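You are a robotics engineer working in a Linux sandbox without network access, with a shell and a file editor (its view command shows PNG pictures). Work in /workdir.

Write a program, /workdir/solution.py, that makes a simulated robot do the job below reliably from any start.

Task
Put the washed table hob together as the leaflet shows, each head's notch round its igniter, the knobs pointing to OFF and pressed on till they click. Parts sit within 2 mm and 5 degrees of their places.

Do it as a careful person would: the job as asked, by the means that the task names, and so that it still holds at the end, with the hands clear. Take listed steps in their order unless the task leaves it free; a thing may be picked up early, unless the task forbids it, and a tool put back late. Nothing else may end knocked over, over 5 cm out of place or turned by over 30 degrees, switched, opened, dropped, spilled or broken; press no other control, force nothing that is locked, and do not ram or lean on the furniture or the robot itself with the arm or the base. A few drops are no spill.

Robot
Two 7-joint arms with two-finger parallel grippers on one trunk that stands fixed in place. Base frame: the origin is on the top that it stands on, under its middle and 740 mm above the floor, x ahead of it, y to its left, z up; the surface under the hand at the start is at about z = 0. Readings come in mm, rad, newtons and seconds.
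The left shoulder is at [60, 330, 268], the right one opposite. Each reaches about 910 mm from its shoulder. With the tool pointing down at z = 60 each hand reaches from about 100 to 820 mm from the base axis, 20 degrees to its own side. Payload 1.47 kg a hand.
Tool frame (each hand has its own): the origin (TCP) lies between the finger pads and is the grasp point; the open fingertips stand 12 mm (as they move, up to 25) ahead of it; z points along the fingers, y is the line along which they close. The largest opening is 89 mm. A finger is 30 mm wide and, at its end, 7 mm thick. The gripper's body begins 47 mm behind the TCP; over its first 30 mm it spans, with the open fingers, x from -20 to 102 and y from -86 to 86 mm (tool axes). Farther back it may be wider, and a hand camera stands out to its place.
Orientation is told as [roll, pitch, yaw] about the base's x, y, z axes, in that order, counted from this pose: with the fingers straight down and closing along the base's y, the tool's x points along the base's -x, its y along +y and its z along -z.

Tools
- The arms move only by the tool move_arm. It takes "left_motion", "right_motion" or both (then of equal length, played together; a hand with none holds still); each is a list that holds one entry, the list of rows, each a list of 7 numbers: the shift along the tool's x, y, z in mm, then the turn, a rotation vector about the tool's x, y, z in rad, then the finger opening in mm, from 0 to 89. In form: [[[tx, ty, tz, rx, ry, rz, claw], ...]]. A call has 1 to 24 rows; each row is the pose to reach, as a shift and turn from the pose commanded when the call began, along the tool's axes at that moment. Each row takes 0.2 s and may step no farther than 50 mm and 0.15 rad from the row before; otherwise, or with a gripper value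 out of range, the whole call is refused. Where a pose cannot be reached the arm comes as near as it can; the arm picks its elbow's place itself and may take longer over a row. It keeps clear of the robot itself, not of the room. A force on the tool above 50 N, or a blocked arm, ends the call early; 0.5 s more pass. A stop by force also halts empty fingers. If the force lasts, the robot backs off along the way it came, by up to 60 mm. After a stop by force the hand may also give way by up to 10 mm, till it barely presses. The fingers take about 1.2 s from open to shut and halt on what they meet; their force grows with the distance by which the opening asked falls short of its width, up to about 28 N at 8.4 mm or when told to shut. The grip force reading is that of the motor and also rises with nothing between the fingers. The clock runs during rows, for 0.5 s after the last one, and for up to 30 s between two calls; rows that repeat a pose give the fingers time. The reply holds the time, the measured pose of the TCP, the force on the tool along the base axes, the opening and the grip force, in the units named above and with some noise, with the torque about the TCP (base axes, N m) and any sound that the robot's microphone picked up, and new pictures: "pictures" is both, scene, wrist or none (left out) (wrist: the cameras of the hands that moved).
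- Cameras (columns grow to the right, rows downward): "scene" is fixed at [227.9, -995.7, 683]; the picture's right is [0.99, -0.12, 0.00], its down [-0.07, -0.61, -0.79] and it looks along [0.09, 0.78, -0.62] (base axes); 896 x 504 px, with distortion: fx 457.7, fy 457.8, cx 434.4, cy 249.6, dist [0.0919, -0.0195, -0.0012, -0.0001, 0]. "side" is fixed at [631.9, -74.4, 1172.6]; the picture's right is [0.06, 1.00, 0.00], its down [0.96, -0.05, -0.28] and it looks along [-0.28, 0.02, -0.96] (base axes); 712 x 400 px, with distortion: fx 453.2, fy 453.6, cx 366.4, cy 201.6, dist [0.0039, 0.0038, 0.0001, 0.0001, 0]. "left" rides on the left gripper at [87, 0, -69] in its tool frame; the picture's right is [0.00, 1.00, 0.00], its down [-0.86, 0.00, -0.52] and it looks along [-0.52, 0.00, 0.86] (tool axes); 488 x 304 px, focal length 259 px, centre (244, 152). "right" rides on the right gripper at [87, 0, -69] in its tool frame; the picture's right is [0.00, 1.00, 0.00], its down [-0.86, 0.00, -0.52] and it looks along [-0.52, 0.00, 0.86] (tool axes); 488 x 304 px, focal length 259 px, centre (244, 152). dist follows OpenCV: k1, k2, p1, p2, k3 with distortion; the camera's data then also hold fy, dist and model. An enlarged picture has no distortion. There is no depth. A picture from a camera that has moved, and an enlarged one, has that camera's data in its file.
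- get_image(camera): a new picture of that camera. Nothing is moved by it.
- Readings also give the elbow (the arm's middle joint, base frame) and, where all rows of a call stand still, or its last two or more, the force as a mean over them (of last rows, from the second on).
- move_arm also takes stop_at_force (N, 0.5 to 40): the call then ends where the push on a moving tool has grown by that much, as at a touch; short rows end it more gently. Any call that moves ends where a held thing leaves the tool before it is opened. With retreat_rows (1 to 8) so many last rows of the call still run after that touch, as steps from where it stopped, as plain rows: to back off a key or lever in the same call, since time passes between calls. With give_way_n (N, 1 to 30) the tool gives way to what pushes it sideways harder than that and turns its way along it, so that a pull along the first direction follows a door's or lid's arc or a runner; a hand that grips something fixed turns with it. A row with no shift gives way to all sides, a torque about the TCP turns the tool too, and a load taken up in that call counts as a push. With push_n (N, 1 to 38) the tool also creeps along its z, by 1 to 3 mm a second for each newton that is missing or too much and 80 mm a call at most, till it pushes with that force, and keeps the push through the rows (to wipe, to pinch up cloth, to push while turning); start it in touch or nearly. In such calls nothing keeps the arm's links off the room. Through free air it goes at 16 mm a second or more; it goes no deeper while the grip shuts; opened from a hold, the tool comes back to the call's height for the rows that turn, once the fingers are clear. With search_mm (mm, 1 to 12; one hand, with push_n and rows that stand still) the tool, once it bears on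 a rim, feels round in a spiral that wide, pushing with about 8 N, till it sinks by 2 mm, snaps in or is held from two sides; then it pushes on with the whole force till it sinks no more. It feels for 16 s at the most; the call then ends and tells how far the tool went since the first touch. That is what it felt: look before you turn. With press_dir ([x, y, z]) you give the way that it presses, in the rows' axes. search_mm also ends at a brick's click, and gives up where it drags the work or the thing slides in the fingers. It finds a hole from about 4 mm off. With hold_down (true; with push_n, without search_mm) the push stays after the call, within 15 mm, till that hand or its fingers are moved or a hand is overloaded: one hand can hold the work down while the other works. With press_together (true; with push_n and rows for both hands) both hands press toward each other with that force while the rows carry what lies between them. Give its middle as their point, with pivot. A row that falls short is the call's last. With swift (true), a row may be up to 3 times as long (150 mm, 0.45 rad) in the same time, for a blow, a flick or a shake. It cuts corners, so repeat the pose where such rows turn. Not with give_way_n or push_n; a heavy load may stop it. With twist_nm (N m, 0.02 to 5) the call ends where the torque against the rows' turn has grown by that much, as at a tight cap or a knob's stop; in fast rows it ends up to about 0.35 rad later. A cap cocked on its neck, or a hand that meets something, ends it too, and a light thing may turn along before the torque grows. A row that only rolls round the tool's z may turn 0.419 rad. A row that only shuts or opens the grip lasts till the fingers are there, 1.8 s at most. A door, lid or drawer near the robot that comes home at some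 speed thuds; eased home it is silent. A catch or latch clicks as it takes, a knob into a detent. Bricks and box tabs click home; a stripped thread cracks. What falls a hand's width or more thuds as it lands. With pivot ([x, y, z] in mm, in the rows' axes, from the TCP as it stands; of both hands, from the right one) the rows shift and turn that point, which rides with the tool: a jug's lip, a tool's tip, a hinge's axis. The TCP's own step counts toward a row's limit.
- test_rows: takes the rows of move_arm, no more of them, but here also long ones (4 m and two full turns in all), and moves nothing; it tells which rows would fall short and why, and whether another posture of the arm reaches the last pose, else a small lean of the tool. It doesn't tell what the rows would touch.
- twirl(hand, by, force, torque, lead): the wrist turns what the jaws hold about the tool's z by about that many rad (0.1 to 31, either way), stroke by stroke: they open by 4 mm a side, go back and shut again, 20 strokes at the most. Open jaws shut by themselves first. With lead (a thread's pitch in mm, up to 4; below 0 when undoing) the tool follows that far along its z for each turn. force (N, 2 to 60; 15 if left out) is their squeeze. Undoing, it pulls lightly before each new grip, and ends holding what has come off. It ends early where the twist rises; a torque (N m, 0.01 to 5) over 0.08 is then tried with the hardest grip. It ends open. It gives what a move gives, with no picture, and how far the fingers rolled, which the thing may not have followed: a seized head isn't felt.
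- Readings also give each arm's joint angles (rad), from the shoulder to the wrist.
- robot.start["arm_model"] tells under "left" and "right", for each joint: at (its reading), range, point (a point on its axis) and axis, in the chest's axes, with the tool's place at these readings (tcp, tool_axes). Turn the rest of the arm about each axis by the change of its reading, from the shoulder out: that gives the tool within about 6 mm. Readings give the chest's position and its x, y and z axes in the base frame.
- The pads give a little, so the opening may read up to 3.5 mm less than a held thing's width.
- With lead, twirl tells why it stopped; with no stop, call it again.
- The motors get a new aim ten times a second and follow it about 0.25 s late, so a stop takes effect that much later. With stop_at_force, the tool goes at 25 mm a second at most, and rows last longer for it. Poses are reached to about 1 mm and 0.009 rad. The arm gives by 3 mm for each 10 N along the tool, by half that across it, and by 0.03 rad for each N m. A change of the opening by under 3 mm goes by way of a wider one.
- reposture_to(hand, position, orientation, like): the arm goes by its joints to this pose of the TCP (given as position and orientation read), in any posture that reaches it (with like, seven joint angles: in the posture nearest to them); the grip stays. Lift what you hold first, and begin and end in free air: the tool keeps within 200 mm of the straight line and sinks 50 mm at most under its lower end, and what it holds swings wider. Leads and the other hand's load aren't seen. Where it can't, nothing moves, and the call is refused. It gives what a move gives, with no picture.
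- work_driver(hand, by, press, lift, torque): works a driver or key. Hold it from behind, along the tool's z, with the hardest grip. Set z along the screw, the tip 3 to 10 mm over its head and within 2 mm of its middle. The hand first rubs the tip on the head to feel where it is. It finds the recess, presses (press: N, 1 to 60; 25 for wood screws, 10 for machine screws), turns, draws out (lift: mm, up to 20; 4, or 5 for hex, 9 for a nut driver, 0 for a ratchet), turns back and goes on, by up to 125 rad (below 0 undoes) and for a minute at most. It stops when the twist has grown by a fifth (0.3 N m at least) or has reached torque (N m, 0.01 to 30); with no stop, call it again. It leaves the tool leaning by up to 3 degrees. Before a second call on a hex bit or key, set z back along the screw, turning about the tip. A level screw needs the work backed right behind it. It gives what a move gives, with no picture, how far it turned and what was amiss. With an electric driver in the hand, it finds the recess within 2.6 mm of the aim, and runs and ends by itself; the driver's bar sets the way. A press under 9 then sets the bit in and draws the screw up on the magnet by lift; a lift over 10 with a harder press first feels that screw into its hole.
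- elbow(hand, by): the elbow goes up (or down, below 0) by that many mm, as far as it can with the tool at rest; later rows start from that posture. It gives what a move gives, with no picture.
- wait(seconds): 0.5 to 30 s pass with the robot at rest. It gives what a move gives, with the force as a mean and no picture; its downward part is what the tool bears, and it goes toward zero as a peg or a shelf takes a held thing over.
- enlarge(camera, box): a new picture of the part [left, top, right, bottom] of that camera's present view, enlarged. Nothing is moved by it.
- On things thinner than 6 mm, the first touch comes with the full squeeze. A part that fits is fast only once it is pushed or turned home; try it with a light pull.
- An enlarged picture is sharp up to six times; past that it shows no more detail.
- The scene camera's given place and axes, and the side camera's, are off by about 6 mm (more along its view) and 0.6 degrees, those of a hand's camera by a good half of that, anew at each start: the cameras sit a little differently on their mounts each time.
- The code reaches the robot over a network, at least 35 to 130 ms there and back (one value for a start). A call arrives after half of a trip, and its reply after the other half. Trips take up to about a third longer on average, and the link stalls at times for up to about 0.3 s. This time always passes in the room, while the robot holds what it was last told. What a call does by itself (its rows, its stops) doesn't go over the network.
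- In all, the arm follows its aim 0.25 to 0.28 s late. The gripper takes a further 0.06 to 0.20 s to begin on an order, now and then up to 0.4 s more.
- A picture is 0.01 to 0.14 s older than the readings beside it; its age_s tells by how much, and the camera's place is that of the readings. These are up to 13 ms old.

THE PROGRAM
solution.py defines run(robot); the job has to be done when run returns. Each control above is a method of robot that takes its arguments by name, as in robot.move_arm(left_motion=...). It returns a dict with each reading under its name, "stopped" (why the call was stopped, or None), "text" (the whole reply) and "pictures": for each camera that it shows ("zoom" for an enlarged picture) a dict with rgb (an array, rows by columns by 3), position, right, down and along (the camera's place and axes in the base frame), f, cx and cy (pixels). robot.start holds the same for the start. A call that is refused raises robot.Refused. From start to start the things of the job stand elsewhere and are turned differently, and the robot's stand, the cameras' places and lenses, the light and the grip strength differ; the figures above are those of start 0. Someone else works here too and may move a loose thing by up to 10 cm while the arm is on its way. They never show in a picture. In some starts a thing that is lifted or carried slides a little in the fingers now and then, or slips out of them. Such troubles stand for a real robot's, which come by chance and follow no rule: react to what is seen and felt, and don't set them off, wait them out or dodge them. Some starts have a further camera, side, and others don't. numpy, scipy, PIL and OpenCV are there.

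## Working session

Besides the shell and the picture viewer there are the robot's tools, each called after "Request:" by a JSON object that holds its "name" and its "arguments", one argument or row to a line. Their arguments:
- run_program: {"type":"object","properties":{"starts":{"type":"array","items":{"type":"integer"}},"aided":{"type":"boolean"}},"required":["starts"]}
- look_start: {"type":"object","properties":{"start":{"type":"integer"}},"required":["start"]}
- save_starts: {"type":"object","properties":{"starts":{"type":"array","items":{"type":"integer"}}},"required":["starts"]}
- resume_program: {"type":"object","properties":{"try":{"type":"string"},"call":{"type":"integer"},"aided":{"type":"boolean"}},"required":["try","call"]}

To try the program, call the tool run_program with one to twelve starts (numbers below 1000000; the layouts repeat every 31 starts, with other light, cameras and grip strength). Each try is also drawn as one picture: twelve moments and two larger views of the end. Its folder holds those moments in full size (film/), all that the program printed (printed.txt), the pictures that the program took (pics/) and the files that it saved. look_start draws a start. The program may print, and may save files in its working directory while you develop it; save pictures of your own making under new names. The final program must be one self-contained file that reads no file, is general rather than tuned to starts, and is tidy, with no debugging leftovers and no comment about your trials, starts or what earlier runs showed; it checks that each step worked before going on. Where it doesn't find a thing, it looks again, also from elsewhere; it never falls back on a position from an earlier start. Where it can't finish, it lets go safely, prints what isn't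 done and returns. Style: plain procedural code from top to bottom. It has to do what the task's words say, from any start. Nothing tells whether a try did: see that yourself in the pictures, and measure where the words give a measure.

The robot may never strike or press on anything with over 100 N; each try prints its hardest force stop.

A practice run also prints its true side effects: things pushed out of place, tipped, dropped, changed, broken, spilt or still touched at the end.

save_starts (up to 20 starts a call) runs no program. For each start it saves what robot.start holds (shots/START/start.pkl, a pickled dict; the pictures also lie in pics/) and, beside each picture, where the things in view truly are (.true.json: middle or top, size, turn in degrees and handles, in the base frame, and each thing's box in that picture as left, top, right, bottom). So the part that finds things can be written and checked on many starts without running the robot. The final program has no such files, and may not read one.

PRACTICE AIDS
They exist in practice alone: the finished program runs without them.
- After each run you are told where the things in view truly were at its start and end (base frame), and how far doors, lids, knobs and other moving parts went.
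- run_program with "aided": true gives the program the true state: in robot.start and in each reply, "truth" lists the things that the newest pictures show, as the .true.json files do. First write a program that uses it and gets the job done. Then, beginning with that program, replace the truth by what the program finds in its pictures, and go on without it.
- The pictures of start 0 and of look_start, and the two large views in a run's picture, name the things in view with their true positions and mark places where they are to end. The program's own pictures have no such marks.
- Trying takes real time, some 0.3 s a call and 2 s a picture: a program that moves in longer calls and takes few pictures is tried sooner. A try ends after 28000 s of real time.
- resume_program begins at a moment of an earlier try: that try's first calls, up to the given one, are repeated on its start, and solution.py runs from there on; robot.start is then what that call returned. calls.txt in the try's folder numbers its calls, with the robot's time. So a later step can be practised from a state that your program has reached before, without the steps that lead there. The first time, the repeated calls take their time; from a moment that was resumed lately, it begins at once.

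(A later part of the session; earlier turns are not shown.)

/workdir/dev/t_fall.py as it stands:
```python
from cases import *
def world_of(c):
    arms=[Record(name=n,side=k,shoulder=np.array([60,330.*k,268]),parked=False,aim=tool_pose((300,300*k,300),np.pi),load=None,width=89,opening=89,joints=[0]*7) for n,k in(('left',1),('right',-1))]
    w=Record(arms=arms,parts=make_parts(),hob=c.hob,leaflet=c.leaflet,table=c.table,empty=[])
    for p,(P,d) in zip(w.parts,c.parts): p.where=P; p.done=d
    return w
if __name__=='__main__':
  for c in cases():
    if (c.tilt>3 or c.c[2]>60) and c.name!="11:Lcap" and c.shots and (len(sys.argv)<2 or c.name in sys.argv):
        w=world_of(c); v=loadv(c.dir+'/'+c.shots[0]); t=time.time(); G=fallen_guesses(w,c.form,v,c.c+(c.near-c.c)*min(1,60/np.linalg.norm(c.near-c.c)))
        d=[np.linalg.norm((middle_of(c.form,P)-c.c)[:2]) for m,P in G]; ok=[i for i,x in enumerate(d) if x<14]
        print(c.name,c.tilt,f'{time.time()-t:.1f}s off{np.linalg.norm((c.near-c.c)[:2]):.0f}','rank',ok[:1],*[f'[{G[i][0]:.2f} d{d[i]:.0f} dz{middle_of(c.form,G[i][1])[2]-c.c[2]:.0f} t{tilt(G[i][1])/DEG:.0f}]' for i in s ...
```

```bash
cd /workdir; cat src/i_steps.py; cat dev/hooks.py; cat dev/build.sh
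```

```text
# ------------------------------------------------------------------- steps

FLAT = (3, 3, 0.01, 1e-4, 1e-4, 0.1)
LOOSE = (2.5, 2.5, 2.5, 0.06, 0.06, 0.1)


def close_view(arm, form, where, extra):
    return make_view(shoot_close(arm, middle_of(form, where), form.radius + extra))


def best_fit(form, view, guesses, spread, turn):
    """Fits the shape from the first guess and from the most promising others; gives pose and quality.

    turn is how far the shape may be turned about its axis from the first guess."""
    first = guesses[0]
    edges = edges_in_sight(form, first, view) if turn < np.pi else rims_in_sight(form, first, view)
    merit = edge_match([view], edges, guesses, 2.5) - 0.4 * np.arccos(np.clip(guesses[:, :3, 2] @ first[:3, 2], -1, 1))
    starts = [first]
    for guess in guesses[np.argsort(-merit)[:80]]:
        differences = [abs(untwist(between(start, guess)) * (1, 1, 1, 30, 30, 0)).max() for start in starts]
        if len(starts) < 8 and min(differences) > 3:
            starts.append(guess)
    starts = [turned_to_fit(form, [view], start, 2.0, turn) for start in starts]
    where = max((fit(form, [view], start, spread, (2.5, 1.5, 0.8)) for start in starts), key=lambda pair: pair[1])[0]
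    where = turned_to_fit(form, [view], where @ pose(yaw=heading(between(where, first))), 1.0, turn)
    return fit(form, [view], where, spread, (1.5, 1.0, 0.7, 0.5))


def levelled(view, form, where, guess, doubt):
    """The pose slid along the line of sight to the height of guess, if a picture cannot tell the two apart."""
    middle = middle_of(form, where)
    ray, lack = middle - view.camera[:3, 3], middle_of(form, guess)[2] - middle[2]
    return pose(ray * lack / ray[2]) @ where if abs(lack) < doubt else where


def convincing(view, form, where, quality):
    return quality > 0.7 or (quality > 0.52 and looks_right(view, form, where))


def measure_standing(arm, form, guess):
    """The pose of a part that stands near guess, by a close picture; None if it isn't there."""
    view = close_view(arm, form, guess, 20)
    guesses = np.array([guess] + [pose((x, y, 0)) @ guess for x, y in lattice(span(18, 2), span(18, 2))])
    where, quality = best_fit(form, view, guesses, FLAT, np.pi)
    return where if convincing(view, form, where, quality) else None


def measure_held(arm, part):
    """The part's pose in the tool frame, by a close picture; None if it cannot be made out."""
    guess = arm.tool @ part.held
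    view = close_view(arm, part.form, guess, 10)
    pads = arm.tool @ pose((0, 0, tip_reach(arm.width) - 5))
    slides = lattice(span(10, 2), [0], np.arange(-2, 17, 2), [0], span(24, 4) * DEG, [0])
    guesses = np.array([guess] + [pads @ twist(slide) @ between(pads, guess) for slide in slides])
    where, quality = best_fit(part.form, view, guesses, LOOSE, 12 * DEG)
    where = levelled(view, part.form, where @ pose(yaw=like(part.form, guess, where)), guess, 1.8)
    return between(arm.tool, where) if quality > 0.48 else None


def like(form, guess, where):
    """The turn about its axis, of those that leave a shape the same, which brings where nearest to guess."""
    angle = heading(between(where, guess))
    return form.period * round(angle / form.period) if form.period else angle


def measure_seated(arm, form, goal):
    """The pose of a part that was set down at goal, by a close picture; None if it isn't there or leans much."""
    view = close_view(arm, form, goal, 14)
    shifts = lattice(span(6, 2), span(6, 2), [0, 3, 6, 9], span(8, 8) * DEG, span(8, 8) * DEG, [0])
    where, quality = best_fit(form, view, np.array([goal] + [goal @ twist(shift) for shift in shifts]), LOOSE, np.pi)
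    where = where @ pose(yaw=like(form, goal, where))
    if tilt(goal) < 1 * DEG and tilt(where) < 3.5 * DEG and abs(where[2, 3] - goal[2, 3]) < 4.5:
        x, y, _ = middle_of(form, levelled(view, form, where, goal, 5))
        where = fit(form, [view], pose((x, y, goal[2, 3]), heading(where)), FLAT, (1.0, 0.7, 0.5))[0]
    return where if convincing(view, form, where, quality) and tilt(where) < LEANING else None


def measure(arm, form, guess):
    """The pose of a part near guess; one that has tumbled is only checked, as one picture tells too little of it."""
    if tilt(guess) > LEANING:
        where, quality = fit(form, [close_view(arm, form, guess, 14)], guess, LOOSE)
        return guess if quality > 0.33 and apart(where, guess) < 6 else None
    if guess[2, 3] > 8 or tilt(guess) > 4 * DEG:
        return measure_seated(arm, form, guess)
    return measure_standing(arm, form, pose(guess[:3, 3] * (1, 1, 0), heading(guess)))


def sits_right(form, where, goal, play):
    error = between(goal @ pose(yaw=like(form, where, goal)), where)
    return (np.hypot(*error[:2, 3]) < play and -3.0 < error[2, 3] < 1.8 and tilt(error) < 3.5 * DEG
            and abs(heading(error)) < 3.8 * DEG)


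def is_home(world, part):
    """Whether the part, as last measured, sits in a place of its own on the hob.

    Caps and supports have the most play on their seats, so they are held to a closer limit."""
    play = min(2.0, (1.0 if part.form.kind in ("cap", "support") else 1.4) + 0.2 * part.lifts)
    return (any(sits_right(part.form, part.where, goal, play) for goal in open_goals(world, part))
            and (part.form.kind != "knob" or part.clicked))


def approach(world, part):
    """Brings a hand over the part and measures it there; gives the plan to go on with, or None."""
    for _ in range(4):
        track_others(world, part, [scene_view(world)])
        plan = choose_plan(world, part)
        if plan is None:
            return None
        arm, hold, expected = plan.arm, plan.grip, part.where
        if not travel(world, arm, hover_over(expected, hold), hold.opening):
            part.failures.append((arm, expected @ hold.tool))
            continue
        where = measure(arm, part.form, expected)
        if where is None:
            world.empty.append((part.form, expected))
            part.failures.append((arm, expected @ hold.tool))
            lose(part)
            return None
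        part.where = where @ pose(yaw=like(part.form, expected, where))
        part.done = is_home(world, part)
        if part.done:
            return None
        unmoved = apart(where, expected) < 6 and abs(heading(between(expected, part.where))) < 5 * DEG
        if unmoved and not track_others(world, part, [scene_view(world), make_view(shoot(arm))]):
            if can_carry(world, part, plan, straight(arm.aim, part.where @ hold.tool, 20)):
                return plan
            part.failures.append((arm, part.where @ hold.tool))
    return None


def pick_up(part, plan):
    """Goes down, grips the part and lifts it; True if the fingers hold it."""
    arm, hold, start = plan.arm, plan.grip, part.where
    grasp = start @ hold.tool
    descend(arm, grasp, ((20, 20), (4, 5), (0, 4)), -grasp[:3, 2])
    if np.linalg.norm((arm.tool - grasp)[:3, 3]) < 3:
        held = between(arm.tool, start)
        set_fingers(arm, 0)
        if -4 < arm.width - hold.width < 3:
            part.origin, part.held, part.where, arm.load = start, held, None, part
            part.lifts, part.clicked = part.lifts + 1, False
            rise(arm, LIFT if start[2, 3] < 8 else ABOVE_SEAT, step=7)
            if still_held(arm, hold):
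                return True
            lose(part, arm)
        set_fingers(arm, hold.opening)
    part.failures.append((arm, grasp))
    go(arm, hover_over(start, hold))
    if tilt(start) > LEANING and part.where is not None:
        lose(part)
    return False


def still_held(arm, hold):
    return abs(arm.width - hold.width) < min(5, hold.width - 1.5)


def lower_onto(arm, part, goal):
    """Lowers the held part till it touches; gives the height that it then lacks to goal."""
    tool = goal @ np.linalg.inv(part.held)
    descend(arm, tool, ((20, 10), (11, 4), (3.5, 2.5), (-4, 2.5)), held=part.held)
    if not arm.stopped:
        go(arm, raised(arm.aim, min(0, 3 - (arm.tool @ part.held)[2, 3])), step=4, stop_at_force=6)
    return arm.tool[2, 3] - tool[2, 3]


def press(arm, force, **options):
    """Pushes straight down with that force."""
    down = [float(value) for value in -arm.aim[2, :3]]
    move(arm, [arm.aim] * 8, push_n=force, press_dir=down, **options)
    arm.aim = frame(arm.tool[:3, 3], arm.aim[:3, :3])


def slide_home(arm, part, goal):
    """Slides the resting part by what the readings show it to be off its goal, as long as it moves freely."""
    for _ in range(6):
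        miss = (goal - arm.tool @ part.held)[:3, 3] * (1, 1, 0)
        if not 0.45 < np.linalg.norm(miss) < 2.5 or not move(arm, [pose(0.6 * miss) @ arm.aim], stop_at_force=2.5):
            break


def fit_on(arm, part, goal, hold):
    """Sets the held part on its place on the hob; a knob is pressed on till it clicks."""
    arm.clicks = 0
    short = lower_onto(arm, part, goal)
    if short > 3.0 and not arm.clicks and still_held(arm, hold):
        press(arm, 9, search_mm=3)
    if part.form.kind != "knob" and still_held(arm, hold):
        slide_home(arm, part, goal)
    elif not arm.clicks and still_held(arm, hold):
        press(arm, 22)
    part.clicked = arm.clicks > 0


def let_go(arm, opening):
    """Opens the fingers and draws the hand back to where its camera sees the part."""
    set_fingers(arm, arm.width + 13)
    rise(arm, 20, step=10)
    rise(arm, HOVER - 20, opening)


def carry(world, part, plan):
    """Takes the held part over the plan's goal and measures it in the fingers; True if it can be set down there."""
    arm = plan.arm
    if not travel(world, arm, raised(plan.goal @ plan.grip.tool, ABOVE_SEAT)):
        return False
    if plan.purpose == "tip":
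        return True
    for height in (0, 25):
        if height:
            rise(arm, height)
        held = measure_held(arm, part) if still_held(arm, plan.grip) else None
        if held is not None:
            part.held, tool = held, plan.goal @ np.linalg.inv(held)
            return tilt(between(tool, arm.aim)) < 4 * DEG or in_reach(arm, [raised(tool, 20), tool])
    return False


def put_down(world, part, plan):
    """Sets the held part down at the plan's goal, or else where it came from, and checks how it stands."""
    arm, hold, goal = plan.arm, plan.grip, plan.goal
    arrived = carry(world, part, plan)
    if not arrived and still_held(arm, hold):
        part.failures.append((arm, part.origin @ hold.tool))
        part.stuck.append((arm.name, plan.purpose))
        goal = part.origin
        if not travel(world, arm, raised(goal @ hold.tool, ABOVE_SEAT)):
            goal = raised(arm.aim @ part.held, -30)
    if not still_held(arm, hold):
        part.fell = True
        lose(part, arm)
        rise(arm, HOVER)
        return
    if tilt(goal) > LEANING or plan.purpose == "tip":
        descend(arm, goal @ hold.tool, ((0, 5),))
        lose(part, arm)
        let_go(arm, hold.opening)
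        return
    if arrived and plan.purpose == "seat":
        fit_on(arm, part, goal, hold)
    else:
        lower_onto(arm, part, goal)
    part.where, part.held, arm.load = arm.tool @ part.held, None, None
    let_go(arm, hold.opening)
    where = measure(arm, part.form, goal if arrived else part.where)
    if where is None:
        part.failures.append((arm, goal @ hold.tool))
    else:
        part.where = where
        part.done = is_home(world, part)


def put_on_hob(world, part):
    """Works on one part until it sits in its place; True if it does."""
    while not part.done and part.attempts < 14:
        part.attempts += 1
        if part.where is None and not look_for(world, part):
            break
        plan = approach(world, part)
        if plan is not None and pick_up(part, plan):
            put_down(world, part, plan)
    return part.done


def check_others(world, fallen):
    """Looks at the parts that a falling one may have hit; any that has shifted is to be done again."""
    for part in world.parts:
        if part is not fallen and part.done and not part.clicked and stack_at(world, part.where)[-1] is part:
            middle = middle_of(part.form, part.where)
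            arm = next((arm for arm in nearest_first(world, middle) if look_at(world, arm, middle, 170)), None)
            if arm is not None:
                where = measure_seated(arm, part.form, part.where)
                part.done = where is not None and sits_right(part.form, where, part.where, 1.5)


def make_parts():
    """The parts in the order of the leaflet's steps."""
    forms = [make(size) for make in (dish_shape, head_shape, ring_shape, cap_shape, support_shape) for size in SEATS]
    return [Record(form=form, where=None, held=None, origin=None, last_seen=pose((300, 0, 0)), done=False,
                   clicked=False, adrift=False, fell=False, lifts=0, attempts=0, alarms=0, failures=[], stuck=[])
            for form in forms + [knob_shape()] * 2]


def assemble(world):
    """Puts the parts on in the leaflet's order, and stops at one that cannot be done."""
    across = [world.hob[1, 3]] + [part.where[1, 3] for part in world.parts if part.where is not None]
    world.table = (min(across), max(across))
    align_scene(world)
    while not all(part.done for part in world.parts):
        part = next(part for part in world.parts if not part.done)
        if not put_on_hob(world, part):
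            return
        if part.fell:
            part.fell = False
            check_others(world, part)


def withdraw(world, arm):
    """Sets down whatever the arm still holds and takes the hand out of the way."""
    if arm.load is not None:
        lower_onto(arm, arm.load, raised(arm.aim @ arm.load.held, -30))
        arm.load = None
        let_go(arm, 89)
    park(world, arm)


def run(robot):
    world = Record(arms=[make_arm(robot, "left"), make_arm(robot, "right")], parts=make_parts(),
                   hob=None, leaflet=None, table=None, empty=[], scene_shift=np.zeros(2))
    try:
        if survey(world):
            assemble(world)
        else:
            print("The hob was not found.")
    except robot.Refused as refusal:
        print("The robot refused an order:", refusal)
    for arm in world.arms:
        withdraw(world, arm)
    missing = [f"{part.form.size} {part.form.kind}".strip() for part in world.parts if not part.done]
    print("Not done: " + ", ".join(missing) + "." if missing else "The hob is put together.")


# ===================== development hooks (not part of the final program) =====================
import pickle as _pk, time as _time, traceback as _tb
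_D=Record(n=0,t=0.0,log=open('log.txt','w'),ctx='',world=None,last=None,tr='',bad=0,short=[],slips=0)
def _log(*a):
    _D.log.write(f'{_D.t:6.1f} '+' '.join(str(x) for x in a)+'\n'); _D.log.flush()
def _fmt(T):
    if T is None: return 'None'
    return f'({T[0,3]:.1f},{T[1,3]:.1f},{T[2,3]:.1f} y{heading(T)/DEG:.1f} t{min(tilt(T),np.pi-tilt(T))/DEG:.1f})'
def _err(A,B):
    if A is None or B is None: return 'None'
    e=untwist(between(A,B)); return '['+' '.join(f'{x:.1f}' for x in e[:3])+' |'+' '.join(f'{x/DEG:.1f}' for x in e[3:])+']'
def _wrap(name,after=None,before=None):
    f=globals()[name]
    def g(*a,**k):
        s=before(*a,**k) if before else None
        r=f(*a,**k)
        if after: after(r,s,*a,**k)
        return r
    globals()[name]=g
def _nm(f): return (f.size[:1].upper()+f.kind)
def _readings(r,s,arm,reply):
    _D.t=reply['time_s']
    ex={k:v for k,v in reply.items() if any(w in k for w in('reach','heard','short','felt','search','block','clear'))}
    st=reply.get('stopped')
    if st and 'as much as was asked' in st: st=None
    if st or ex: _log('   !',arm.name,_fmt(arm.tool),'w',arm.width,'F',arm.force,str(st)[:110],str(ex)[:260])
    if st and 'left the tool' in st: _D.short.append('SLIP:'+_D.ctx)
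_wrap('take_readings',_readings)
def _shot(r,s,arm,*a):
    _D.n+=1; p={k:r.picture[k] for k in('rgb','f','cx','cy')}
    p.update(hand=arm.name,tool=r.tool,width=r.width,mount=arm.mount,arm=dict(name=arm.name,mount=arm.mount,tint=arm.tint,calibrated=arm.calibrated),extra=None)
    _D.last=(f's{_D.n:03d}.pkl',p); _pk.dump(p,open(_D.last[0],'wb'))
_wrap('shoot',_shot); _wrap('shoot_close',_shot)
def _tag(**k):
    _D.last[1]['extra']=k; _pk.dump(_D.last[1],open(_D.last[0],'wb'))
def _bf(r,s,*a,**k): _D.fit=r
_wrap('best_fit',_bf)
def _meas(tag):
    def h(r,s,arm,form,guess):
        _tag(tag=tag,kind=form.kind,size=form.size,guess=guess,fit=_D.fit[0],q=_D.fit[1],ok=r is not None)
        _log(' ',tag,_D.last[0],f'q{_D.fit[1]:.2f}',_fmt(r),'vs guess',_err(guess,r if r is not None else _D.fit[0]))
    return h
_wrap('measure_standing',_meas('standing')); _wrap('measure_seated',_meas('seated'))
def _held(r,s,arm,part):
    _tag(tag='held',kind=part.form.kind,size=part.form.size,guess=arm.tool@part.held,fit=_D.fit[0],q=_D.fit[1],ok=r is not None)
    d='None' if r is None else _err(np.eye(4),pose(-part.held[:3,3])@r@np.linalg.inv(part.held)@pose(part.held[:3,3]))
    _log('  held',_D.last[0],f'q{_D.fit[1]:.2f}','w',arm.width,'slide(tool)',d)
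_wrap('measure_held',_held)
_wrap('adjust',lambda r,s,world,form,arms,shots,reaches:_log('adjust',[a.name for a in arms],len(shots),f'q{r:.2f}',_fmt(world.hob),*[_err(a.mount0,a.mount) for a in arms]))
def _ma(r,s,*a): r.mount0=r.mount
_wrap('make_arm',_ma)
def _sv(r,s,world):
    _D.world=world; _log('survey',r,'hob',_fmt(world.hob),'leaflet',_fmt(world.leaflet),*[_nm(p.form)+('?' if p.where is None else f'({p.where[0,3]:.0f},{p.where[1,3]:.0f})') for p in world.parts])
_wrap('survey',_sv)
def _plan(r,s,world,part):
    if r is None: return _log(' plan None')
    T=part.where@r.grip.tool; _log(' plan',r.arm.name,'j',np.round(r.arm.joints,1).tolist(),r.purpose,f'cost{r.cost:.1f} w{r.grip.width:.0f}',_fmt(T),f'roll{roll_of(r.arm,T)/DEG:.0f}->',_fmt(r.goal@r.grip.tool),f'roll{roll_of(r.arm,r.goal@r.grip.tool)/DEG:.0f}')
    if r.purpose!='seat': _D.short.append(r.purpose+':'+_D.ctx)
_wrap('choose_plan',_plan)
def _reach(r,s,world,part,plan):
    if not r: _log('   unreachable',plan.arm.name,_fmt(part.where@plan.grip.tool),_D.tr[:200])
_wrap('reachable',_reach)
def _cc(r,s,world,part,plan,lead):
    if not r and apart(plan.arm.aim,hover_over(part.where,plan.grip))<8 and len(lead)<7: _log('   refused at hover',_D.tr[:200]); _D.short.append('hover:'+_D.ctx)
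_wrap('can_carry',_cc)
def _b(world,part): _D.ctx=_nm(part.form); _log('==',_D.ctx,_fmt(part.where)); _D.picks=0
def _a(r,s,world,part):
    if not r or _D.picks>1: _D.short.append(f'{_D.ctx}:{_D.picks}picks'+('' if r else ':FAILED'))
_wrap('put_on_hob',_a,_b)
_wrap('descend',lambda r,s,arm,goal,stages,*a,**k:not r and len(stages)<4 and _log('   touch at',_err(goal,arm.tool),'F',arm.force))
def _pu(r,s,part,plan): _D.picks+=1; _log('  pick',r,'w',plan.arm.width,'j',np.round(plan.arm.joints,1).tolist())
_wrap('pick_up',_pu)
_wrap('lower_onto',lambda r,s,arm,part,goal:_log(f'  lowered short {r:.1f}','xy err',(arm.tool@part.held-goal)[:2,3].round(1),'F',arm.force,'w',arm.width,'j',np.round(arm.joints,1).tolist()))
def _pr(r,s,arm,force,**k): _log('  press',force,k,'moved',(arm.tool-s)[:3,3].round(1),'F',arm.force); _D.short.append('press:'+_D.ctx)
_wrap('press',_pr,lambda arm,*a,**k:arm.tool)
def _lf(r,s,world,part): _log('  look_for',r,'near',part.last_seen[:3,3].round(),_fmt2(part.where)); _D.short.append('search:'+_D.ctx)
def _fmt2(T): return 'None' if T is None else f'({T[0,3]:.1f},{T[1,3]:.1f},{T[2,3]:.1f} tilt{tilt(T)/DEG:.0f} az{np.arctan2(T[1,2],T[0,2])/DEG:.0f})'
def _ins(r,s,world,part,guess):
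    _log('   inspect',_D.last[0],_fmt2(guess),'->',_fmt2(r),f'q{_D.lq:.2f}')
    if r is None or tilt(r)>LEANING: _D.short.append('insp:'+('None' if r is None else f't{tilt(r)/DEG:.0f}'))
    _tag(tag='inspect',kind=part.form.kind,size=part.form.size,guess=guess,fit=guess if r is None else r,q=_D.lq,ok=r is not None)
_wrap('inspect',_ins); _D.lq=0
for _n in('fit_knob','fit_support','fit_round_part'): _wrap(_n,lambda r,s,*a:setattr(_D,'lq',max([x[1] for x in r],default=0)))
_wrap('fallen_sightings',lambda r,s,*a:_log('   fallen',*[f'{o.weight:.2f}{_fmt2(o.where)}' for o in r[:3]]))
_wrap('measure',lambda r,s,arm,form,guess:tilt(guess)>LEANING and _log('  lying check',_D.last[0],r is not None))
_wrap('check_others',lambda r,s,world,p:_log('  check_others',[_nm(q.form) for q in world.parts[:[x is p for x in world.parts].index(True)] if not q.done]))
_wrap('look_for',_lf)
def _rt(r,s,world,arm,goal):
    if not r and not arm.stopped: _log('   no route',arm.name,_fmt(arm.aim),_fmt(goal),_D.tr[:160]); _D.short.append('noroute:'+_D.ctx)
_wrap('follow_route',_rt)
def _wide(arm,part):
    shoot(arm); _tag(tag='wide',kind=part.form.kind,size=part.form.size,guess=arm.tool@part.held,fit=arm.tool@part.held,q=0,ok=True,hob=_D.world.hob)
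def _rp(r,s,arm,goal): _log('  reposture',arm.name,r,s,np.round(arm.joints,1).tolist()); _D.short.append('repost')
_wrap('reposture',_rp,lambda arm,goal:np.round(arm.joints,1).tolist())
def _sc(r,s,world):
    _D.nsc=getattr(_D,'nsc',0)+1; _D.sc=r
_wrap('scene_view',_sc)
_wrap('align_scene',lambda r,s,world:_log('scene shift',world.scene_shift,_D.sc.colour.shape,round(_D.sc.focal)))
def _bn(r,s,view,parts,shifts):
    if len(parts)==1 and r.min()>0.2:
        p=parts[0]; nm=f'bare{_D.nsc:03d}{_nm(p.form)}.png'; _log('   bare',nm,'hand' if hasattr(view,'arm') else 'scene',f'{r.min():.2f}',_fmt(p.where))
        im=np.clip(view.colour*(0.6+0.4*view.free[...,None]),0,255).astype('u1')[:,:,::-1].copy()
        for q in project(view,placed(p.where,hoop(*p.form.core,count=12)[:,:3])): cv2.circle(im,tuple(int(x) for x in q.round()),1,(0,255,0),-1)
        cv2.imwrite(nm,im)
        if r.min()>0.38: _D.short.append('gone:'+_nm(p.form))
_wrap('bareness',_bn)
def _le(r,s,arm):
    if s[0]!=_D.t: _log('   elbow',arm.name,f'{_D.t-s[0]:.1f}s',s[2],np.round(arm.joints,1).tolist(),'z',s[3],arm.elbow[2],'tool',_err(s[1],arm.tool))
_wrap('lift_elbow',_le,lambda arm:(_D.t,arm.tool,np.round(arm.joints,1).tolist(),arm.elbow[2]))
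def _ce(r,s,arm,part,goal): _log(f'  lowered short 0.0','xy err',(arm.tool@part.held-goal)[:2,3].round(2),'F',arm.force,f'centred {_D.t-s:.1f}s',bool(arm.stopped))
_wrap('slide_home',_ce,lambda *a:_D.t)
_run=run
def run(robot):
    tr=robot.test_rows
    class R:
        def __getattr__(s,k): return getattr(robot,k)
        def test_rows(s,**k):
            r=tr(**k); _D.tr=r['text']; _D.bad+='every row is in' not in _D.tr
            if _D.bad>120: raise RuntimeError('too many refusals')
            return r
    try: _run(R())
    except Exception: _log(_tb.format_exc()); print(_tb.format_exc()[-700:])
    print(*_D.short[:90],'refusals',_D.bad); _log('END',*_D.short)
#!/bin/bash
# usage: build.sh [final]
cd /workdir; cat src/[a-z]_*.py > solution.py
[ "$1" = final ] || cat dev/hooks.py >> solution.py
python3 -m py_compile solution.py && wc -l solution.py
```

```bash
cd /workdir; cat dev/lg.sh; dev/lg.sh 030_start218 Lhead | head -70; echo ------; dev/lg.sh 030_start220 Lsupport | head -60; cat dev/t_fall10.py; cat dev/t_state.py
```

```text
#!/bin/bash
# lg.sh run_start part
awk -v a="$2" '/^ *[0-9.]+ == /{p=($3==a)} p' /workdir/runs/$1/log.txt | sed "${3:-s/ j \[[^]]*\]//}; s/ vs guess//" | cut -c1-${4:-150}
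 186.4 == Lhead (144.3,-656.6,-0.0 y-84.9 t0.0)
 186.4  plan right seat cost1.2 w56 (144.3,-656.6,31.2 y95.1 t0.0) roll171-> (312.9,-114.9,94.2 y0.0 t0.0) roll320
 191.5   standing s043.pkl q0.86 (143.6,-657.3,-0.0 y-85.0 t0.0) [0.6 -0.8 -0.0 |0.0 -0.0 -0.1]
 200.9   pick True w 56.1
 207.7    ! right (292.2,-289.4,123.7 y-67.3 t0.4) w 32.8 F [-0.8  0.2  0.2] stopped in row 6 (right hand): the force on the tool passed its limit at 
 212.8    ! right (321.8,-284.0,249.4 y-170.3 t15.0) w 88.7 F [-0.4 -0.4 -0.5] None {'heard': 'thud'}
 218.5    ! right (304.2,-319.9,250.0 y109.9 t15.0) w 88.7 F [-0.6 -0.1 -0.5] None {'right hand out of reach, approached as far as the arm can': 'row 
 218.5    elbow right 1.4s [-0.7, -1.2, 0.7, 2.7, 0.4, 1.4, 0.9] [0.1, -0.9, 0.2, 2.7, -0.1, 1.3, 1.4] z 412.0 486.6 tool [0.3 0.0 0.3 |-0.1 -0.3 0.1]
 226.5    ! right (290.5,-259.9,250.2 y-90.1 t14.9) w 88.7 F [-0.3  0.1 -0.1] None {'right hand out of reach, approached as far as the arm can': 'row 
 226.5    elbow right 1.7s [1.0, -1.2, -0.7, 2.7, -0.4, 1.4, -0.8] [0.1, -0.9, -0.0, 2.7, 0.3, 1.3, -1.6] z 404.8 491.1 tool [0.3 -0.1 0.4 |0.0 -0.2 -
 251.9    ! left (308.4,-326.2,260.5 y109.9 t15.1) w 88.9 F [-0.4  0.2  0.6] None {'left hand out of reach, approached as far as the arm can': 'row 1'
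 251.9    elbow left 1.4s [0.7, 0.8, 0.8, 1.1, -0.6, 1.2, 0.3] [1.0, 0.6, 0.4, 1.2, -0.3, 1.1, 0.1] z 455.4 474.6 tool [-0.0 0.1 -0.1 |-0.1 0.0 -0.0]
 251.9    fallen 1.03(427.4,-445.4,27.8 tilt91 az26) 1.01(398.8,-510.1,15.7 tilt50 az-62) 1.01(394.8,-470.1,66.6 tilt50 az-62)
 251.9    fallen 1.05(355.1,-402.8,33.5 tilt77 az-67) 1.01(314.3,-298.0,101.9 tilt151 az154) 0.94(120.2,-359.3,41.3 tilt124 az-44)
 251.9    fallen 1.18(281.6,-336.4,79.5 tilt55 az-95) 1.04(133.8,-285.7,31.5 tilt52 az-147) 1.02(365.4,-386.7,61.8 tilt125 az94)
 251.9    fallen 1.11(531.7,-340.9,33.4 tilt124 az179) 1.06(316.6,-351.1,91.3 tilt96 az-92) 1.01(316.4,-382.3,88.4 tilt84 az91)
 299.6    ! left (60.2,639.7,359.9 y-90.1 t0.2) w 88.9 F [-0.1 -0.3  0.2] None {'left hand out of reach, approached as far as the arm can': 'row 1'}
 299.6    elbow left 1.4s [-0.6, -0.8, -0.6, 2.1, -0.4, 1.7, 0.5] [-1.2, -0.6, -0.2, 2.2, -0.1, 1.5, 0.1] z 506.9 542.0 tool [0.4 0.6 0.4 |-0.0 0.0 0.
 305.6    ! right (270.0,-336.5,174.3 y139.8 t15.0) w 88.7 F [-0.3  0.4 -1.2] None {'right hand out of reach, approached as far as the arm can': 'row 
 305.6    elbow right 1.3s [-0.5, -1.5, 0.7, 3.0, 0.6, 1.3, 0.3] [-0.0, -1.3, 0.2, 3.1, 0.1, 1.1, 0.7] z 338.2 400.2 tool [-0.7 -0.1 -0.3 |0.2 -0.1 0.
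 308.8    inspect s050.pkl (281.6,-336.4,79.5 tilt55 az-95) -> None q0.30
 319.4    inspect s052.pkl (531.7,-340.9,33.4 tilt124 az179) -> None q0.46
 328.7    inspect s054.pkl (316.6,-351.1,91.3 tilt96 az-92) -> None q0.19
 335.8    ! right (297.2,-287.3,177.1 y150.0 t15.1) w 88.7 F [-0.3  0.1  0.4] None {'right hand out of reach, approached as far as the arm can': 'row 
 335.8    elbow right 1.2s [-0.1, -1.1, 0.5, 3.0, 0.3, 1.0, 0.6] [0.2, -1.0, 0.1, 3.0, -0.1, 1.0, 0.9] z 438.6 462.4 tool [-0.1 0.2 0.4 |0.1 -0.1 -0.1
 340.0    ! right (298.3,-304.8,177.8 y-140.3 t15.0) w 88.7 F [-0.2  0.4 -0.6] None {'right hand out of reach, approached as far as the arm can': 'row
 340.0    elbow right 1.2s [0.4, -1.2, -0.5, 3.0, -0.4, 1.1, -0.4] [0.1, -1.1, -0.2, 3.0, -0.0, 1.0, -0.6] z 418.2 447.1 tool [0.3 0.1 -0.1 |-0.3 -0.3
 340.0    inspect s056.pkl (314.3,-298.0,101.9 tilt151 az154) -> None q0.29
 350.7    inspect s058.pkl (394.8,-470.1,66.6 tilt50 az-62) -> None q0.16
 361.4    inspect s060.pkl (355.1,-402.8,33.5 tilt77 az-67) -> None q0.29
 381.6    fallen
 381.6    fallen 0.93(456.8,-438.1,33.8 tilt79 az-152) 0.87(439.4,-469.8,35.2 tilt85 az6)
 381.6    fallen 0.96(110.3,-852.2,23.4 tilt72 az-87)
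 421.0    ! left (303.4,50.0,438.0 y129.9 t30.9) w 88.9 F [-0.9  0.4  0.1] None {'left hand out of reach, approached as far as the arm can': 'row 1'}
 421.0    elbow left 1.6s [-0.2, -1.0, 0.5, 2.2, 0.7, 1.4, -0.6] [0.6, -0.8, 0.1, 2.3, 0.2, 1.1, -0.2] z 473.1 518.4 tool [-0.7 -0.2 0.3 |-0.1 -0.0 -0
 431.9    fallen
 431.9    fallen 1.12(379.1,217.3,1.4 tilt13 az-175)
 431.9    fallen 0.80(250.0,534.4,32.1 tilt108 az86)
 470.2    inspect s068.pkl (379.1,217.3,1.4 tilt13 az-175) -> None q0.27
 481.5    ! left (60.6,640.0,357.7 y-90.1 t0.2) w 88.9 F [-0.9  0.1 -0.8] None {'left hand out of reach, approached as far as the arm can': 'row 1'}
 481.5    elbow left 1.6s [-0.3, -0.9, -0.7, 2.1, -0.6, 1.8, 0.6] [-1.3, -0.6, -0.2, 2.2, -0.1, 1.5, 0.1] z 474.2 540.9 tool [-0.4 0.3 -0.4 |-0.0 0.0 
 524.2    fallen 0.99(57.9,-270.1,48.4 tilt125 az94) 0.87(5.4,-60.5,86.4 tilt84 az91) 0.85(117.1,-276.6,36.4 tilt79 az-152)
 524.2    fallen 0.95(205.1,-151.7,80.2 tilt56 az-180) 0.89(458.8,-444.0,32.7 tilt88 az-164) 0.89(153.1,-319.7,18.2 tilt56 az-180)
 524.2    fallen 0.97(45.7,-408.2,31.1 tilt51 az75)
 524.2    fallen 1.05(427.9,-126.5,23.8 tilt73 az-172) 0.97(705.9,38.8,24.2 tilt75 az103) 0.96(302.3,-120.3,80.2 tilt56 az-180)
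 524.2    fallen 1.17(279.6,-841.6,17.5 tilt55 az-95) 1.12(448.2,-693.5,21.0 tilt33 az-102) 0.82(358.1,-484.7,54.7 tilt56 az-180)
 524.2    fallen 1.03(102.6,-373.9,48.4 tilt124 az-44) 1.00(396.2,-524.3,35.4 tilt87 az-79)
 562.0    inspect s076.pkl (279.6,-841.6,17.5 tilt55 az-95) -> None q0.36
 573.2    inspect s078.pkl (448.2,-693.5,21.0 tilt33 az-102) -> None q0.53
 585.1    ! right (405.2,-123.4,113.0 y169.9 t15.2) w 88.7 F [ 0.1  0.9 -1.3] None {'right hand out of reach, approached as far as the arm can': 'row 
 585.1    elbow right 1.6s [-0.8, -0.7, 1.4, 2.6, 0.9, 0.7, 0.2] [-0.4, -0.2, 1.0, 2.6, 0.0, 0.5, 0.8] z 495.3 561.7 tool [-0.1 0.5 0.3 |-0.0 0.1 0.1]
 588.5    inspect s080.pkl (427.9,-126.5,23.8 tilt73 az-172) -> None q0.45
 601.2    inspect s082.pkl (396.2,-524.3,35.4 tilt87 az-79) -> None q0.32
 643.8    ! left (497.5,124.3,381.0 y159.8 t31.0) w 88.9 F [-0.3  0.2  0.5] None {'left hand out of reach, approached as far as the arm can': 'row 1'}
 643.8    elbow left 1.4s [-0.6, -0.6, 0.8, 2.2, 0.6, 0.9, -0.3] [-0.0, -0.4, 0.4, 2.2, 0.2, 0.8, -0.0] z 530.5 554.1 tool [-0.9 -0.8 -0.2 |0.0 -0.1 -
 653.6    fallen 0.93(-147.4,131.0,18.2 tilt56 az-180) 0.81(15.4,48.3,85.8 tilt81 az-99)
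 653.6    fallen 1.11(141.7,320.4,33.2 tilt56 az-180) 0.98(339.1,-0.5,17.5 tilt55 az-95) 0.97(114.1,296.2,48.4 tilt124 az-44)
 653.6    fallen 1.16(60.7,412.5,32.5 tilt55 az-95) 1.14(275.2,817.1,33.4 tilt124 az179) 1.01(35.8,392.2,48.1 tilt133 az114)
 653.6    fallen 0.91(640.3,19.8,68.7 tilt72 az-87) 0.86(386.2,-78.8,95.4 tilt127 az9) 0.81(300.0,-138.4,95.3 tilt130 az61)
 653.6    fallen
 653.6    fallen 1.06(131.0,373.3,31.5 tilt52 az-147) 0.99(86.8,406.6,32.5 tilt55 az-95) 0.92(137.3,343.5,33.2 tilt56 az-180)
 653.6    inspect s088.pkl (60.7,412.5,32.5 tilt55 az-95) -> None q0.32
 692.5    ! left (267.6,809.1,121.9 y-70.1 t15.0) w 88.9 F [-0.4  0.3  0.8] None {'left hand out of reach, approached as far as the arm can': 'row 1'}
 692.5    elbow left 1.4s [0.1, 0.6, -1.2, 2.2, 0.6, 0.7, 0.4] [-0.4, 0.3, -0.7, 2.2, -0.0, 0.6, 0.8] z 503.4 541.5 tool [0.1 0.3 0.0 |0.2 -0.1 -0.2]
 692.5    inspect s090.pkl (275.2,817.1,33.4 tilt124 az179) -> None q0.29
 692.5    inspect s090.pkl (141.7,320.4,33.2 tilt56 az-180) -> None q0.29
 692.5    inspect s090.pkl (131.0,373.3,31.5 tilt52 az-147) -> None q0.29
 692.5    inspect s090.pkl (133.8,-285.7,31.5 tilt52 az-147) -> None q0.29
 702.5    ! left (60.7,639.0,360.5 y-90.2 t0.2) w 88.9 F [-0.3 -0.4  0.2] None {'left hand out of reach, approached as far as the arm can': 'row 1'}
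 702.5    elbow left 1.4s [-0.6, -0.8, -0.6, 2.2, -0.4, 1.7, 0.5] [-1.3, -0.6, -0.2, 2.2, -0.1, 1.5, 0.1] z 508.2 543.1 tool [0.1 0.3 -0.8 |0.0 -0.1 -
------
 452.8 == Lsupport (486.5,-232.2,-0.0 y-19.4 t0.0)
 460.6    unreachable right (486.5,-232.2,69.3 y160.6 t0.0) right hand would fall short: row 20, 21, 22 (row 20: the arm would meet the other arm; sho
 460.6    unreachable right (486.5,-232.2,69.3 y-109.4 t0.0) right hand would fall short: row 20, 21 (row 20: the arm would meet the other arm; short 
 460.6    unreachable right (486.5,-232.2,69.3 y70.6 t0.0) right hand would fall short: row 21 (row 21: the arm would meet the other arm; short by 7.0
 460.6    unreachable right (486.5,-232.2,69.3 y-19.4 t0.0) right hand would fall short: row 19, 20 (row 19: the arm would meet the other arm; short b
 460.6  plan right relay cost2.2 w38 (486.5,-232.2,69.3 y160.6 t0.0) roll148-> (480.0,-245.0,69.3 y180.0 t0.0) roll169
 470.5   standing s067.pkl q0.63 (486.8,-232.1,0.0 y-19.7 t0.0) [0.3 0.2 0.0 |0.0 -0.0 -0.2]
 482.3   pick False w 56.0
 482.3    unreachable right (486.8,-232.1,69.3 y-109.7 t0.0) right hand would fall short: row 17, 18 (row 17: the arm would meet the other arm; short 
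 490.1    unreachable right (486.8,-232.1,69.3 y-109.7 t0.0) right hand would fall short: row 20 (row 20: the arm would meet the other arm; short by 1
 490.1    unreachable right (486.8,-232.1,69.3 y70.3 t0.0) right hand would fall short: row 21 (row 21: the arm would meet the other arm; short by 3.0
 490.1    unreachable right (486.8,-232.1,69.3 y-19.7 t0.0) right hand would fall short: row 19, 20 (row 19: the arm would meet the other arm; short b
 490.1    unreachable right (486.8,-232.1,69.3 y160.3 t0.0) right hand would fall short: row 20, 21 (row 20: the arm would meet the other arm; short b
 490.1  plan right relay cost2.6 w38 (486.8,-232.1,69.3 y-109.7 t0.0) roll237-> (480.0,-245.0,69.3 y180.0 t0.0) roll169
 499.7   standing s069.pkl q0.05 None [-0.2 2.2 0.0 |0.0 -0.0 -31.6]
 504.0   look_for True near [ 487. -232.    0.] (575.9,-204.6,-0.0 tilt0 az166)
 504.0  plan right seat cost2.7 w38 (575.9,-204.6,69.3 y71.1 t0.0) roll57-> (170.7,135.6,131.3 y-88.6 t0.0) roll195
 509.3   standing s071.pkl q0.67 (575.9,-204.9,-0.0 y-19.2 t0.0) [0.1 -0.3 -0.0 |-0.0 -0.0 -0.3]
 509.3    refused at hover right hand would fall short: row 19, 20 (row 19: the arm would meet the other arm; short by 9.0 mm and 0.052 rad; another p
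 509.3    unreachable right (575.9,-204.9,69.3 y-19.2 t0.0) right hand would fall short: row 20 (row 20: the arm would meet the other arm; short by 12
 519.9    unreachable right (575.9,-204.9,69.3 y-19.2 t0.0) right hand would fall short: row 20, 21 (row 20: the arm would meet the other arm; short b
 519.9    unreachable right (575.9,-204.9,69.3 y160.8 t0.0) right hand would fall short: row 20, 21 (row 20: the arm would meet the other arm; short b
 519.9    unreachable right (575.9,-204.9,69.3 y70.8 t0.0) right hand would fall short: row 20 (row 20: the arm would meet the other arm; short by 7.0
 519.9  plan right relay cost4.2 w38 (575.9,-204.9,69.3 y-19.2 t0.0) roll327-> (585.0,-245.0,69.3 y180.0 t0.0) roll171
 530.8   standing s073.pkl q0.73 (575.7,-204.5,-0.0 y-19.0 t0.0) [-0.3 0.3 -0.0 |0.0 0.0 0.1]
 539.5   pick True w 38.2
 545.5   held s075.pkl q0.66 w 38.2 slide(tool) [-0.5 0.6 0.0 |0.1 0.1 0.1]
 551.9   lowered short -0.1 xy err [ 0.5 -0.1] F [ 0.65 -1.57  2.62] w 38.2
 556.1   standing s076.pkl q0.70 (585.5,-245.4,0.0 y-179.5 t0.0) [-0.5 0.4 0.0 |-0.0 0.0 0.5]
 556.1    refused at hover right hand would fall short: row 15, 16 (row 15: the arm would meet the other arm; short by 10.0 mm and 0.017 rad; another 
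 556.1    unreachable right (585.5,-245.4,69.3 y-179.5 t0.0) right hand would fall short: row 15, 16 (row 15: the arm would meet the other arm; short 
 567.5    ! right (59.9,-641.7,357.7 y90.5 t0.2) w 56.4 F [-0.9 -0.3  0.4] None {'right hand out of reach, approached as far as the arm can': 'row 1'}
 567.5    elbow right 1.5s [-0.3, -0.9, -0.7, 2.1, -0.6, 1.8, 0.7] [-1.1, -0.6, -0.3, 2.2, -0.2, 1.5, 0.2] z 476.4 536.5 tool [-0.4 -0.1 0.0 |0.0 -0.0
 567.5    unreachable right (585.5,-245.4,69.3 y-179.5 t0.0) right hand would fall short: row 21, 22, 23 (row 21: the arm would meet the other arm; sh
 567.5    unreachable right (585.5,-245.4,69.3 y-89.5 t0.0) right hand would fall short: row 21, 22, 23 (row 21: the arm would meet the other arm; sho
 567.5    unreachable right (585.5,-245.4,69.3 y90.5 t0.0) right hand would fall short: row 22, 23, 24 (row 22: the arm would meet the other arm; shor
 567.5  plan right relay cost4.2 w38 (585.5,-245.4,69.3 y-179.5 t0.0) roll171-> (585.0,-245.0,69.3 y180.0 t0.0) roll171
 577.2   standing s077.pkl q0.68 (585.6,-245.0,-0.0 y-179.5 t0.0) [-0.1 -0.4 -0.0 |-0.0 0.0 -0.0]
 586.4   pick True w 38.3
 587.5   held s079.pkl q0.66 w 38.3 slide(tool) [-0.2 -0.4 -0.0 |0.1 0.2 -0.0]
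 593.3   lowered short 0.1 xy err [ 0.8 -0.4] F [ 0.8  0.2 -2.4] w 38.3
 596.9   standing s080.pkl q0.65 (585.7,-245.1,0.0 y-179.6 t0.0) [-0.7 0.1 0.0 |-0.0 0.0 0.4]
 596.9    refused at hover right hand would fall short: row 15, 16 (row 15: the arm would meet the other arm; short by 11.0 mm and 0.035 rad; another 
 596.9    unreachable right (585.7,-245.1,69.3 y-179.6 t0.0) right hand would fall short: row 15, 16 (row 15: the arm would meet the other arm; short 
 606.9    unreachable right (585.7,-245.1,69.3 y-179.6 t0.0) right hand would fall short: row 21, 22 (row 21: the arm would meet the other arm; short 
 606.9    unreachable right (585.7,-245.1,69.3 y-89.6 t0.0) right hand would fall short: row 21, 22 (row 21: the arm would meet the other arm; short b
 606.9    unreachable right (585.7,-245.1,69.3 y90.4 t0.0) right hand would fall short: row 22, 23 (row 22: the arm would meet the other arm; short by
 606.9  plan right relay cost4.2 w38 (585.7,-245.1,69.3 y-179.6 t0.0) roll171-> (585.0,-245.0,69.3 y180.0 t0.0) roll171
 616.5   standing s081.pkl q0.74 (585.8,-245.2,-0.0 y-179.7 t0.0) [-0.1 0.0 -0.0 |-0.0 0.0 -0.1]
 626.4   pick True w 38.1
 627.5   held s083.pkl q0.67 w 38.1 slide(tool) [1.0 -0.1 0.0 |0.1 0.2 -0.4]
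 633.0   lowered short 0.3 xy err [0.  0.8] F [ 0.8  0.  -3.1] w 38.1
 636.6   standing s084.pkl q0.66 (585.2,-244.2,0.0 y-179.8 t0.0) [-0.2 -0.8 0.0 |-0.0 0.0 0.2]
 636.6    refused at hover right hand would fall short: row 15, 16 (row 15: the arm would meet the other arm; short by 10.0 mm and 0.017 rad; another 
 636.6    unreachable right (585.2,-244.2,69.3 y-179.8 t0.0) right hand would fall short: row 15, 16 (row 15: the arm would meet the other arm; short 
 646.2    unreachable right (585.2,-244.2,69.3 y-179.8 t0.0) right hand would fall short: row 21, 22 (row 21: the arm would meet the other arm; short 
 646.2    unreachable right (585.2,-244.2,69.3 y-89.8 t0.0) right hand would fall short: row 21, 22 (row 21: the arm would meet the other arm; short b
 646.2    unreachable right (585.2,-244.2,69.3 y90.2 t0.0) right hand would fall short: row 22, 23 (row 22: the arm would meet the other arm; short by
 646.2  plan right relay cost4.2 w38 (585.2,-244.2,69.3 y-179.8 t0.0) roll171-> (585.0,-245.0,69.3 y180.0 t0.0) roll171
 655.8   standing s085.pkl q0.72 (584.9,-243.8,0.0 y-179.7 t0.0) [0.4 -0.4 0.0 |-0.0 0.0 0.1]
from t_fall9 import *
for name,w,F,shots,c in CS:
    print(name,[[f'{o.merit:.2f}'+('*' if np.linalg.norm(middle_of(F,o.where)-c)<20 else f'@{o.where[0,3]:.0f},{o.where[1,3]:.0f}') for o in sorted(overturned_heads(w,F,loadv(f)),key=lambda o:-o.merit)[:3]] for f in shots])
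from t_fall import *
import re
def world_from(run,upto):
    """rebuild the world as it was when part number upto was being worked on"""
    L=open(run+'/log.txt').read(); s=re.search(r'survey True hob \(([^ ]+) y([-\d.]+).*?leaflet \(([^ ]+) y([-\d.]+) t[\d.]+\) (.*)',L)
    P=lambda a,y:pose([float(x) for x in a.split(',')],float(y)*DEG)
    c=Record(hob=P(s[1],s[2]),leaflet=P(s[3],s[4]),table=None,parts=[])
    w=world_of(c); xy=re.findall(r'\(([-\d]+),([-\d]+)\)',s[5])
    for p,(x,y) in zip(w.parts,xy): p.where=pose((float(x),float(y),0))
    ys=[p.where[1,3] for p in w.parts]; w.table=(min(ys),max(ys))
    for p in w.parts[:upto]: p.where=open_goals(w,p)[-1]; p.done=True
    w.parts[upto].where=None
    return w,w.parts[upto]
if __name__=='__main__':
    w,p=world_from('../runs/017_start19',11); p.where=pose((464.9,125.5,0),-3*DEG)
    maps=maps_round(w,p,p.where); R=[]
    for h in grips_for(p.form,False):
        T=p.where@h.tool; pts=hand_points(h.opening); P=placed(T,pts); d=pick_pixels(maps[0],(P[:,:2]-MAP_CORNER)/CELL)-P[:,2]
        R.append((d.max(),round(heading(T)/DEG),round(180-tilt(T)/DEG),h.width,pts[d.argmax()].round(),P[d.argmax()].round(),[round(float(strain(a,T)),1) for a in w.arms]))
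    for r in sorted(R,key=lambda r:r[0])[:10]: print(r)
    w,p=world_from('../runs/017_start2',2)
    for f in range(51,55):
        print([f'{o.weight:.2f} {o.where[:3,3].round()} t{tilt(o.where)/DEG:.0f}' for o in fallen_sightings(w,p.form,loadv(f'../runs/017_start2/s0{f}.pkl'))[:3]])
```

```bash
cd /workdir; grep -n "207.7" runs/030_start218/log.txt | cut -c1-400; grep -n "survey" runs/030_start218/log.txt | cut -c1-500; cat runs/030_start218/printed.txt | cut -c1-600 | head; grep -n -B3 -A3 "20[0-9]\.[0-9]" runs/030_start218/calls.txt | cut -c1-220 | head -40; cat dev/t_fall9.py; cat dev/t_fall8.py; cat dev/t_fall.py
```

```text
37: 207.7    ! right (292.2,-289.4,123.7 y-67.3 t0.4) w 32.8 F [-0.8  0.2  0.2] stopped in row 6 (right hand): the force on the tool passed its limit at 50 N (the readings are from after the {}
12: 109.7 survey True hob (282.9,-199.9,0.0 y-90.0 t0.0) leaflet (631.9,-213.2,0.0 y0.4 t0.0) Ldish(197,90) Sdish(169,-463) Lhead(144,-657) Shead(480,-154) Lring(570,189) Sring(351,-647) Lcap(441,-702) Scap(373,211) Lsupport(388,-476) Ssupport(405,69) knob(8,112) knob(58,-524)
Not done: large head, small head, large ring, small ring, large cap, small cap, large support, small support, knob, knob.
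insp:None insp:None insp:None insp:None insp:None insp:None insp:None insp:None insp:None insp:None insp:None insp:None insp:None insp:None insp:None insp:None insp:None insp:None insp:None insp:None insp:None insp:None insp:None insp:None insp:None search:Lhead Lhead:1picks:FAILED refusals 0
157-157 196.9 s move_arm
158-158 197.8 s move_arm
159-159 199.8 s move_arm
160:160 200.9 s move_arm
161:161 201.1 s test_rows
162:162 206.0 s move_arm
163:163 207.7 s move_arm
164:164 208.9 s move_arm
165:165 209.0 s test_rows
166-166 212.8 s move_arm
167-167 212.9 s get_image
168-168 214.1 s test_rows
from t_state import *
import off, t_state
s=open('/workdir/src/g_tumbled.py').read(); s=s[s.index('def fallen_sightings'):s.index('def distinct')]
s=s.replace("merit = edge_match([bare], rims[::len(rims) // 30], poses, 4.0) + 0.6 * colour","merit = 0.5+edge_match([bare], rims[::len(rims) // 30], poses, GR)")
exec(s.replace('fallen_sightings','edge_sightings'))
CS=[]
w,p=world_from('../runs/030_start218',2); CS.append(('218',w,p.form,[f'../runs/030_start218/s0{f}.pkl' for f in range(45,49)],np.array([220,-233,74.])))
w,p=world_from('../runs/017_start2',2); CS.append(('edge head',w,p.form,[f'../runs/017_start2/s0{f}.pkl' for f in range(51,55)],np.array([480,-230,28.])))
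w,p=world_from('../runs/027_start153',3); CS.append(('153',w,p.form,[f'../runs/027_start153/s0{f}.pkl' for f in range(52,56)],np.array([570,203,18.])))
for c in cases():
    if (c.tilt>3 or c.c[2]>60) and c.shots and c.form.kind=='head': CS.append((f'{c.name} t{c.tilt} z{c.c[2]:.0f}',world_of(c),c.form,[c.dir+'/'+f for f in c.shots],c.c))
if __name__=='__main__':
  for name,w,F,shots,c in CS:
    for GR in (4.0,):
        for f in shots:
            P=edge_sightings(w,F,loadv(f))[:4]
            print(name,GR,[f'{o.merit-0.5:.2f}'+(f'*t{tilt(o.where)/DEG:.0f}' if np.linalg.norm(middle_of(F,o.where)-c)<20 else '') for o in P])
from t_state import *
import sys
CS=[]
w,p=world_from('../runs/017_start2',2); CS.append(('edge head',w,p.form,[f'../runs/017_start2/s0{f}.pkl' for f in range(51,55)],np.array([480,-230,28.])))
w,p=world_from('../runs/027_start153',3); CS.append(('153',w,p.form,[f'../runs/027_start153/s0{f}.pkl' for f in range(52,56)],np.array([570,203,18.])))
for c in cases():
    if (c.tilt>3 or c.c[2]>60) and c.shots and c.form.kind=='head': CS.append((f'{c.name} t{c.tilt} z{c.c[2]:.0f}',world_of(c),c.form,[c.dir+'/'+f for f in c.shots],c.c))
for name,w,F,shots,c in CS:
    seen=[o for f in shots for o in fallen_sightings(w,F,loadv(f))]
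    P=pooled(seen)[:7]
    print(name,[f'{o.weight:.2f}'+('*' if np.linalg.norm(middle_of(F,o.where)-c)<20 else '') for o in P])
from cases import *
def world_of(c):
    arms=[Record(name=n,side=k,shoulder=np.array([60,330.*k,268]),parked=False,aim=tool_pose((300,300*k,300),np.pi),load=None,width=89,opening=89,joints=[0]*7) for n,k in(('left',1),('right',-1))]
    w=Record(arms=arms,parts=make_parts(),hob=c.hob,leaflet=c.leaflet,table=c.table,empty=[])
    for p,(P,d) in zip(w.parts,c.parts): p.where=P; p.done=d
    return w
if __name__=='__main__':
  for c in cases():
    if (c.tilt>3 or c.c[2]>60) and c.name!="11:Lcap" and c.shots and (len(sys.argv)<2 or c.name in sys.argv):
        w=world_of(c); v=loadv(c.dir+'/'+c.shots[0]); t=time.time(); G=fallen_guesses(w,c.form,v,c.c+(c.near-c.c)*min(1,60/np.linalg.norm(c.near-c.c)))
        d=[np.linalg.norm((middle_of(c.form,P)-c.c)[:2]) for m,P in G]; ok=[i for i,x in enumerate(d) if x<14]
        print(c.name,c.tilt,f'{time.time()-t:.1f}s off{np.linalg.norm((c.near-c.c)[:2]):.0f}','rank',ok[:1],*[f'[{G[i][0]:.2f} d{d[i]:.0f} dz{middle_of(c.form,G[i][1])[2]-c.c[2]:.0f} t{tilt(G[i][1])/DEG:.0f}]' for i in sorted(set([0]+ok[:2])) if G],'false',[f'{m:.2f}' for (m,P),x in zip(G,d) if x>35][:1],flush=True)
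```

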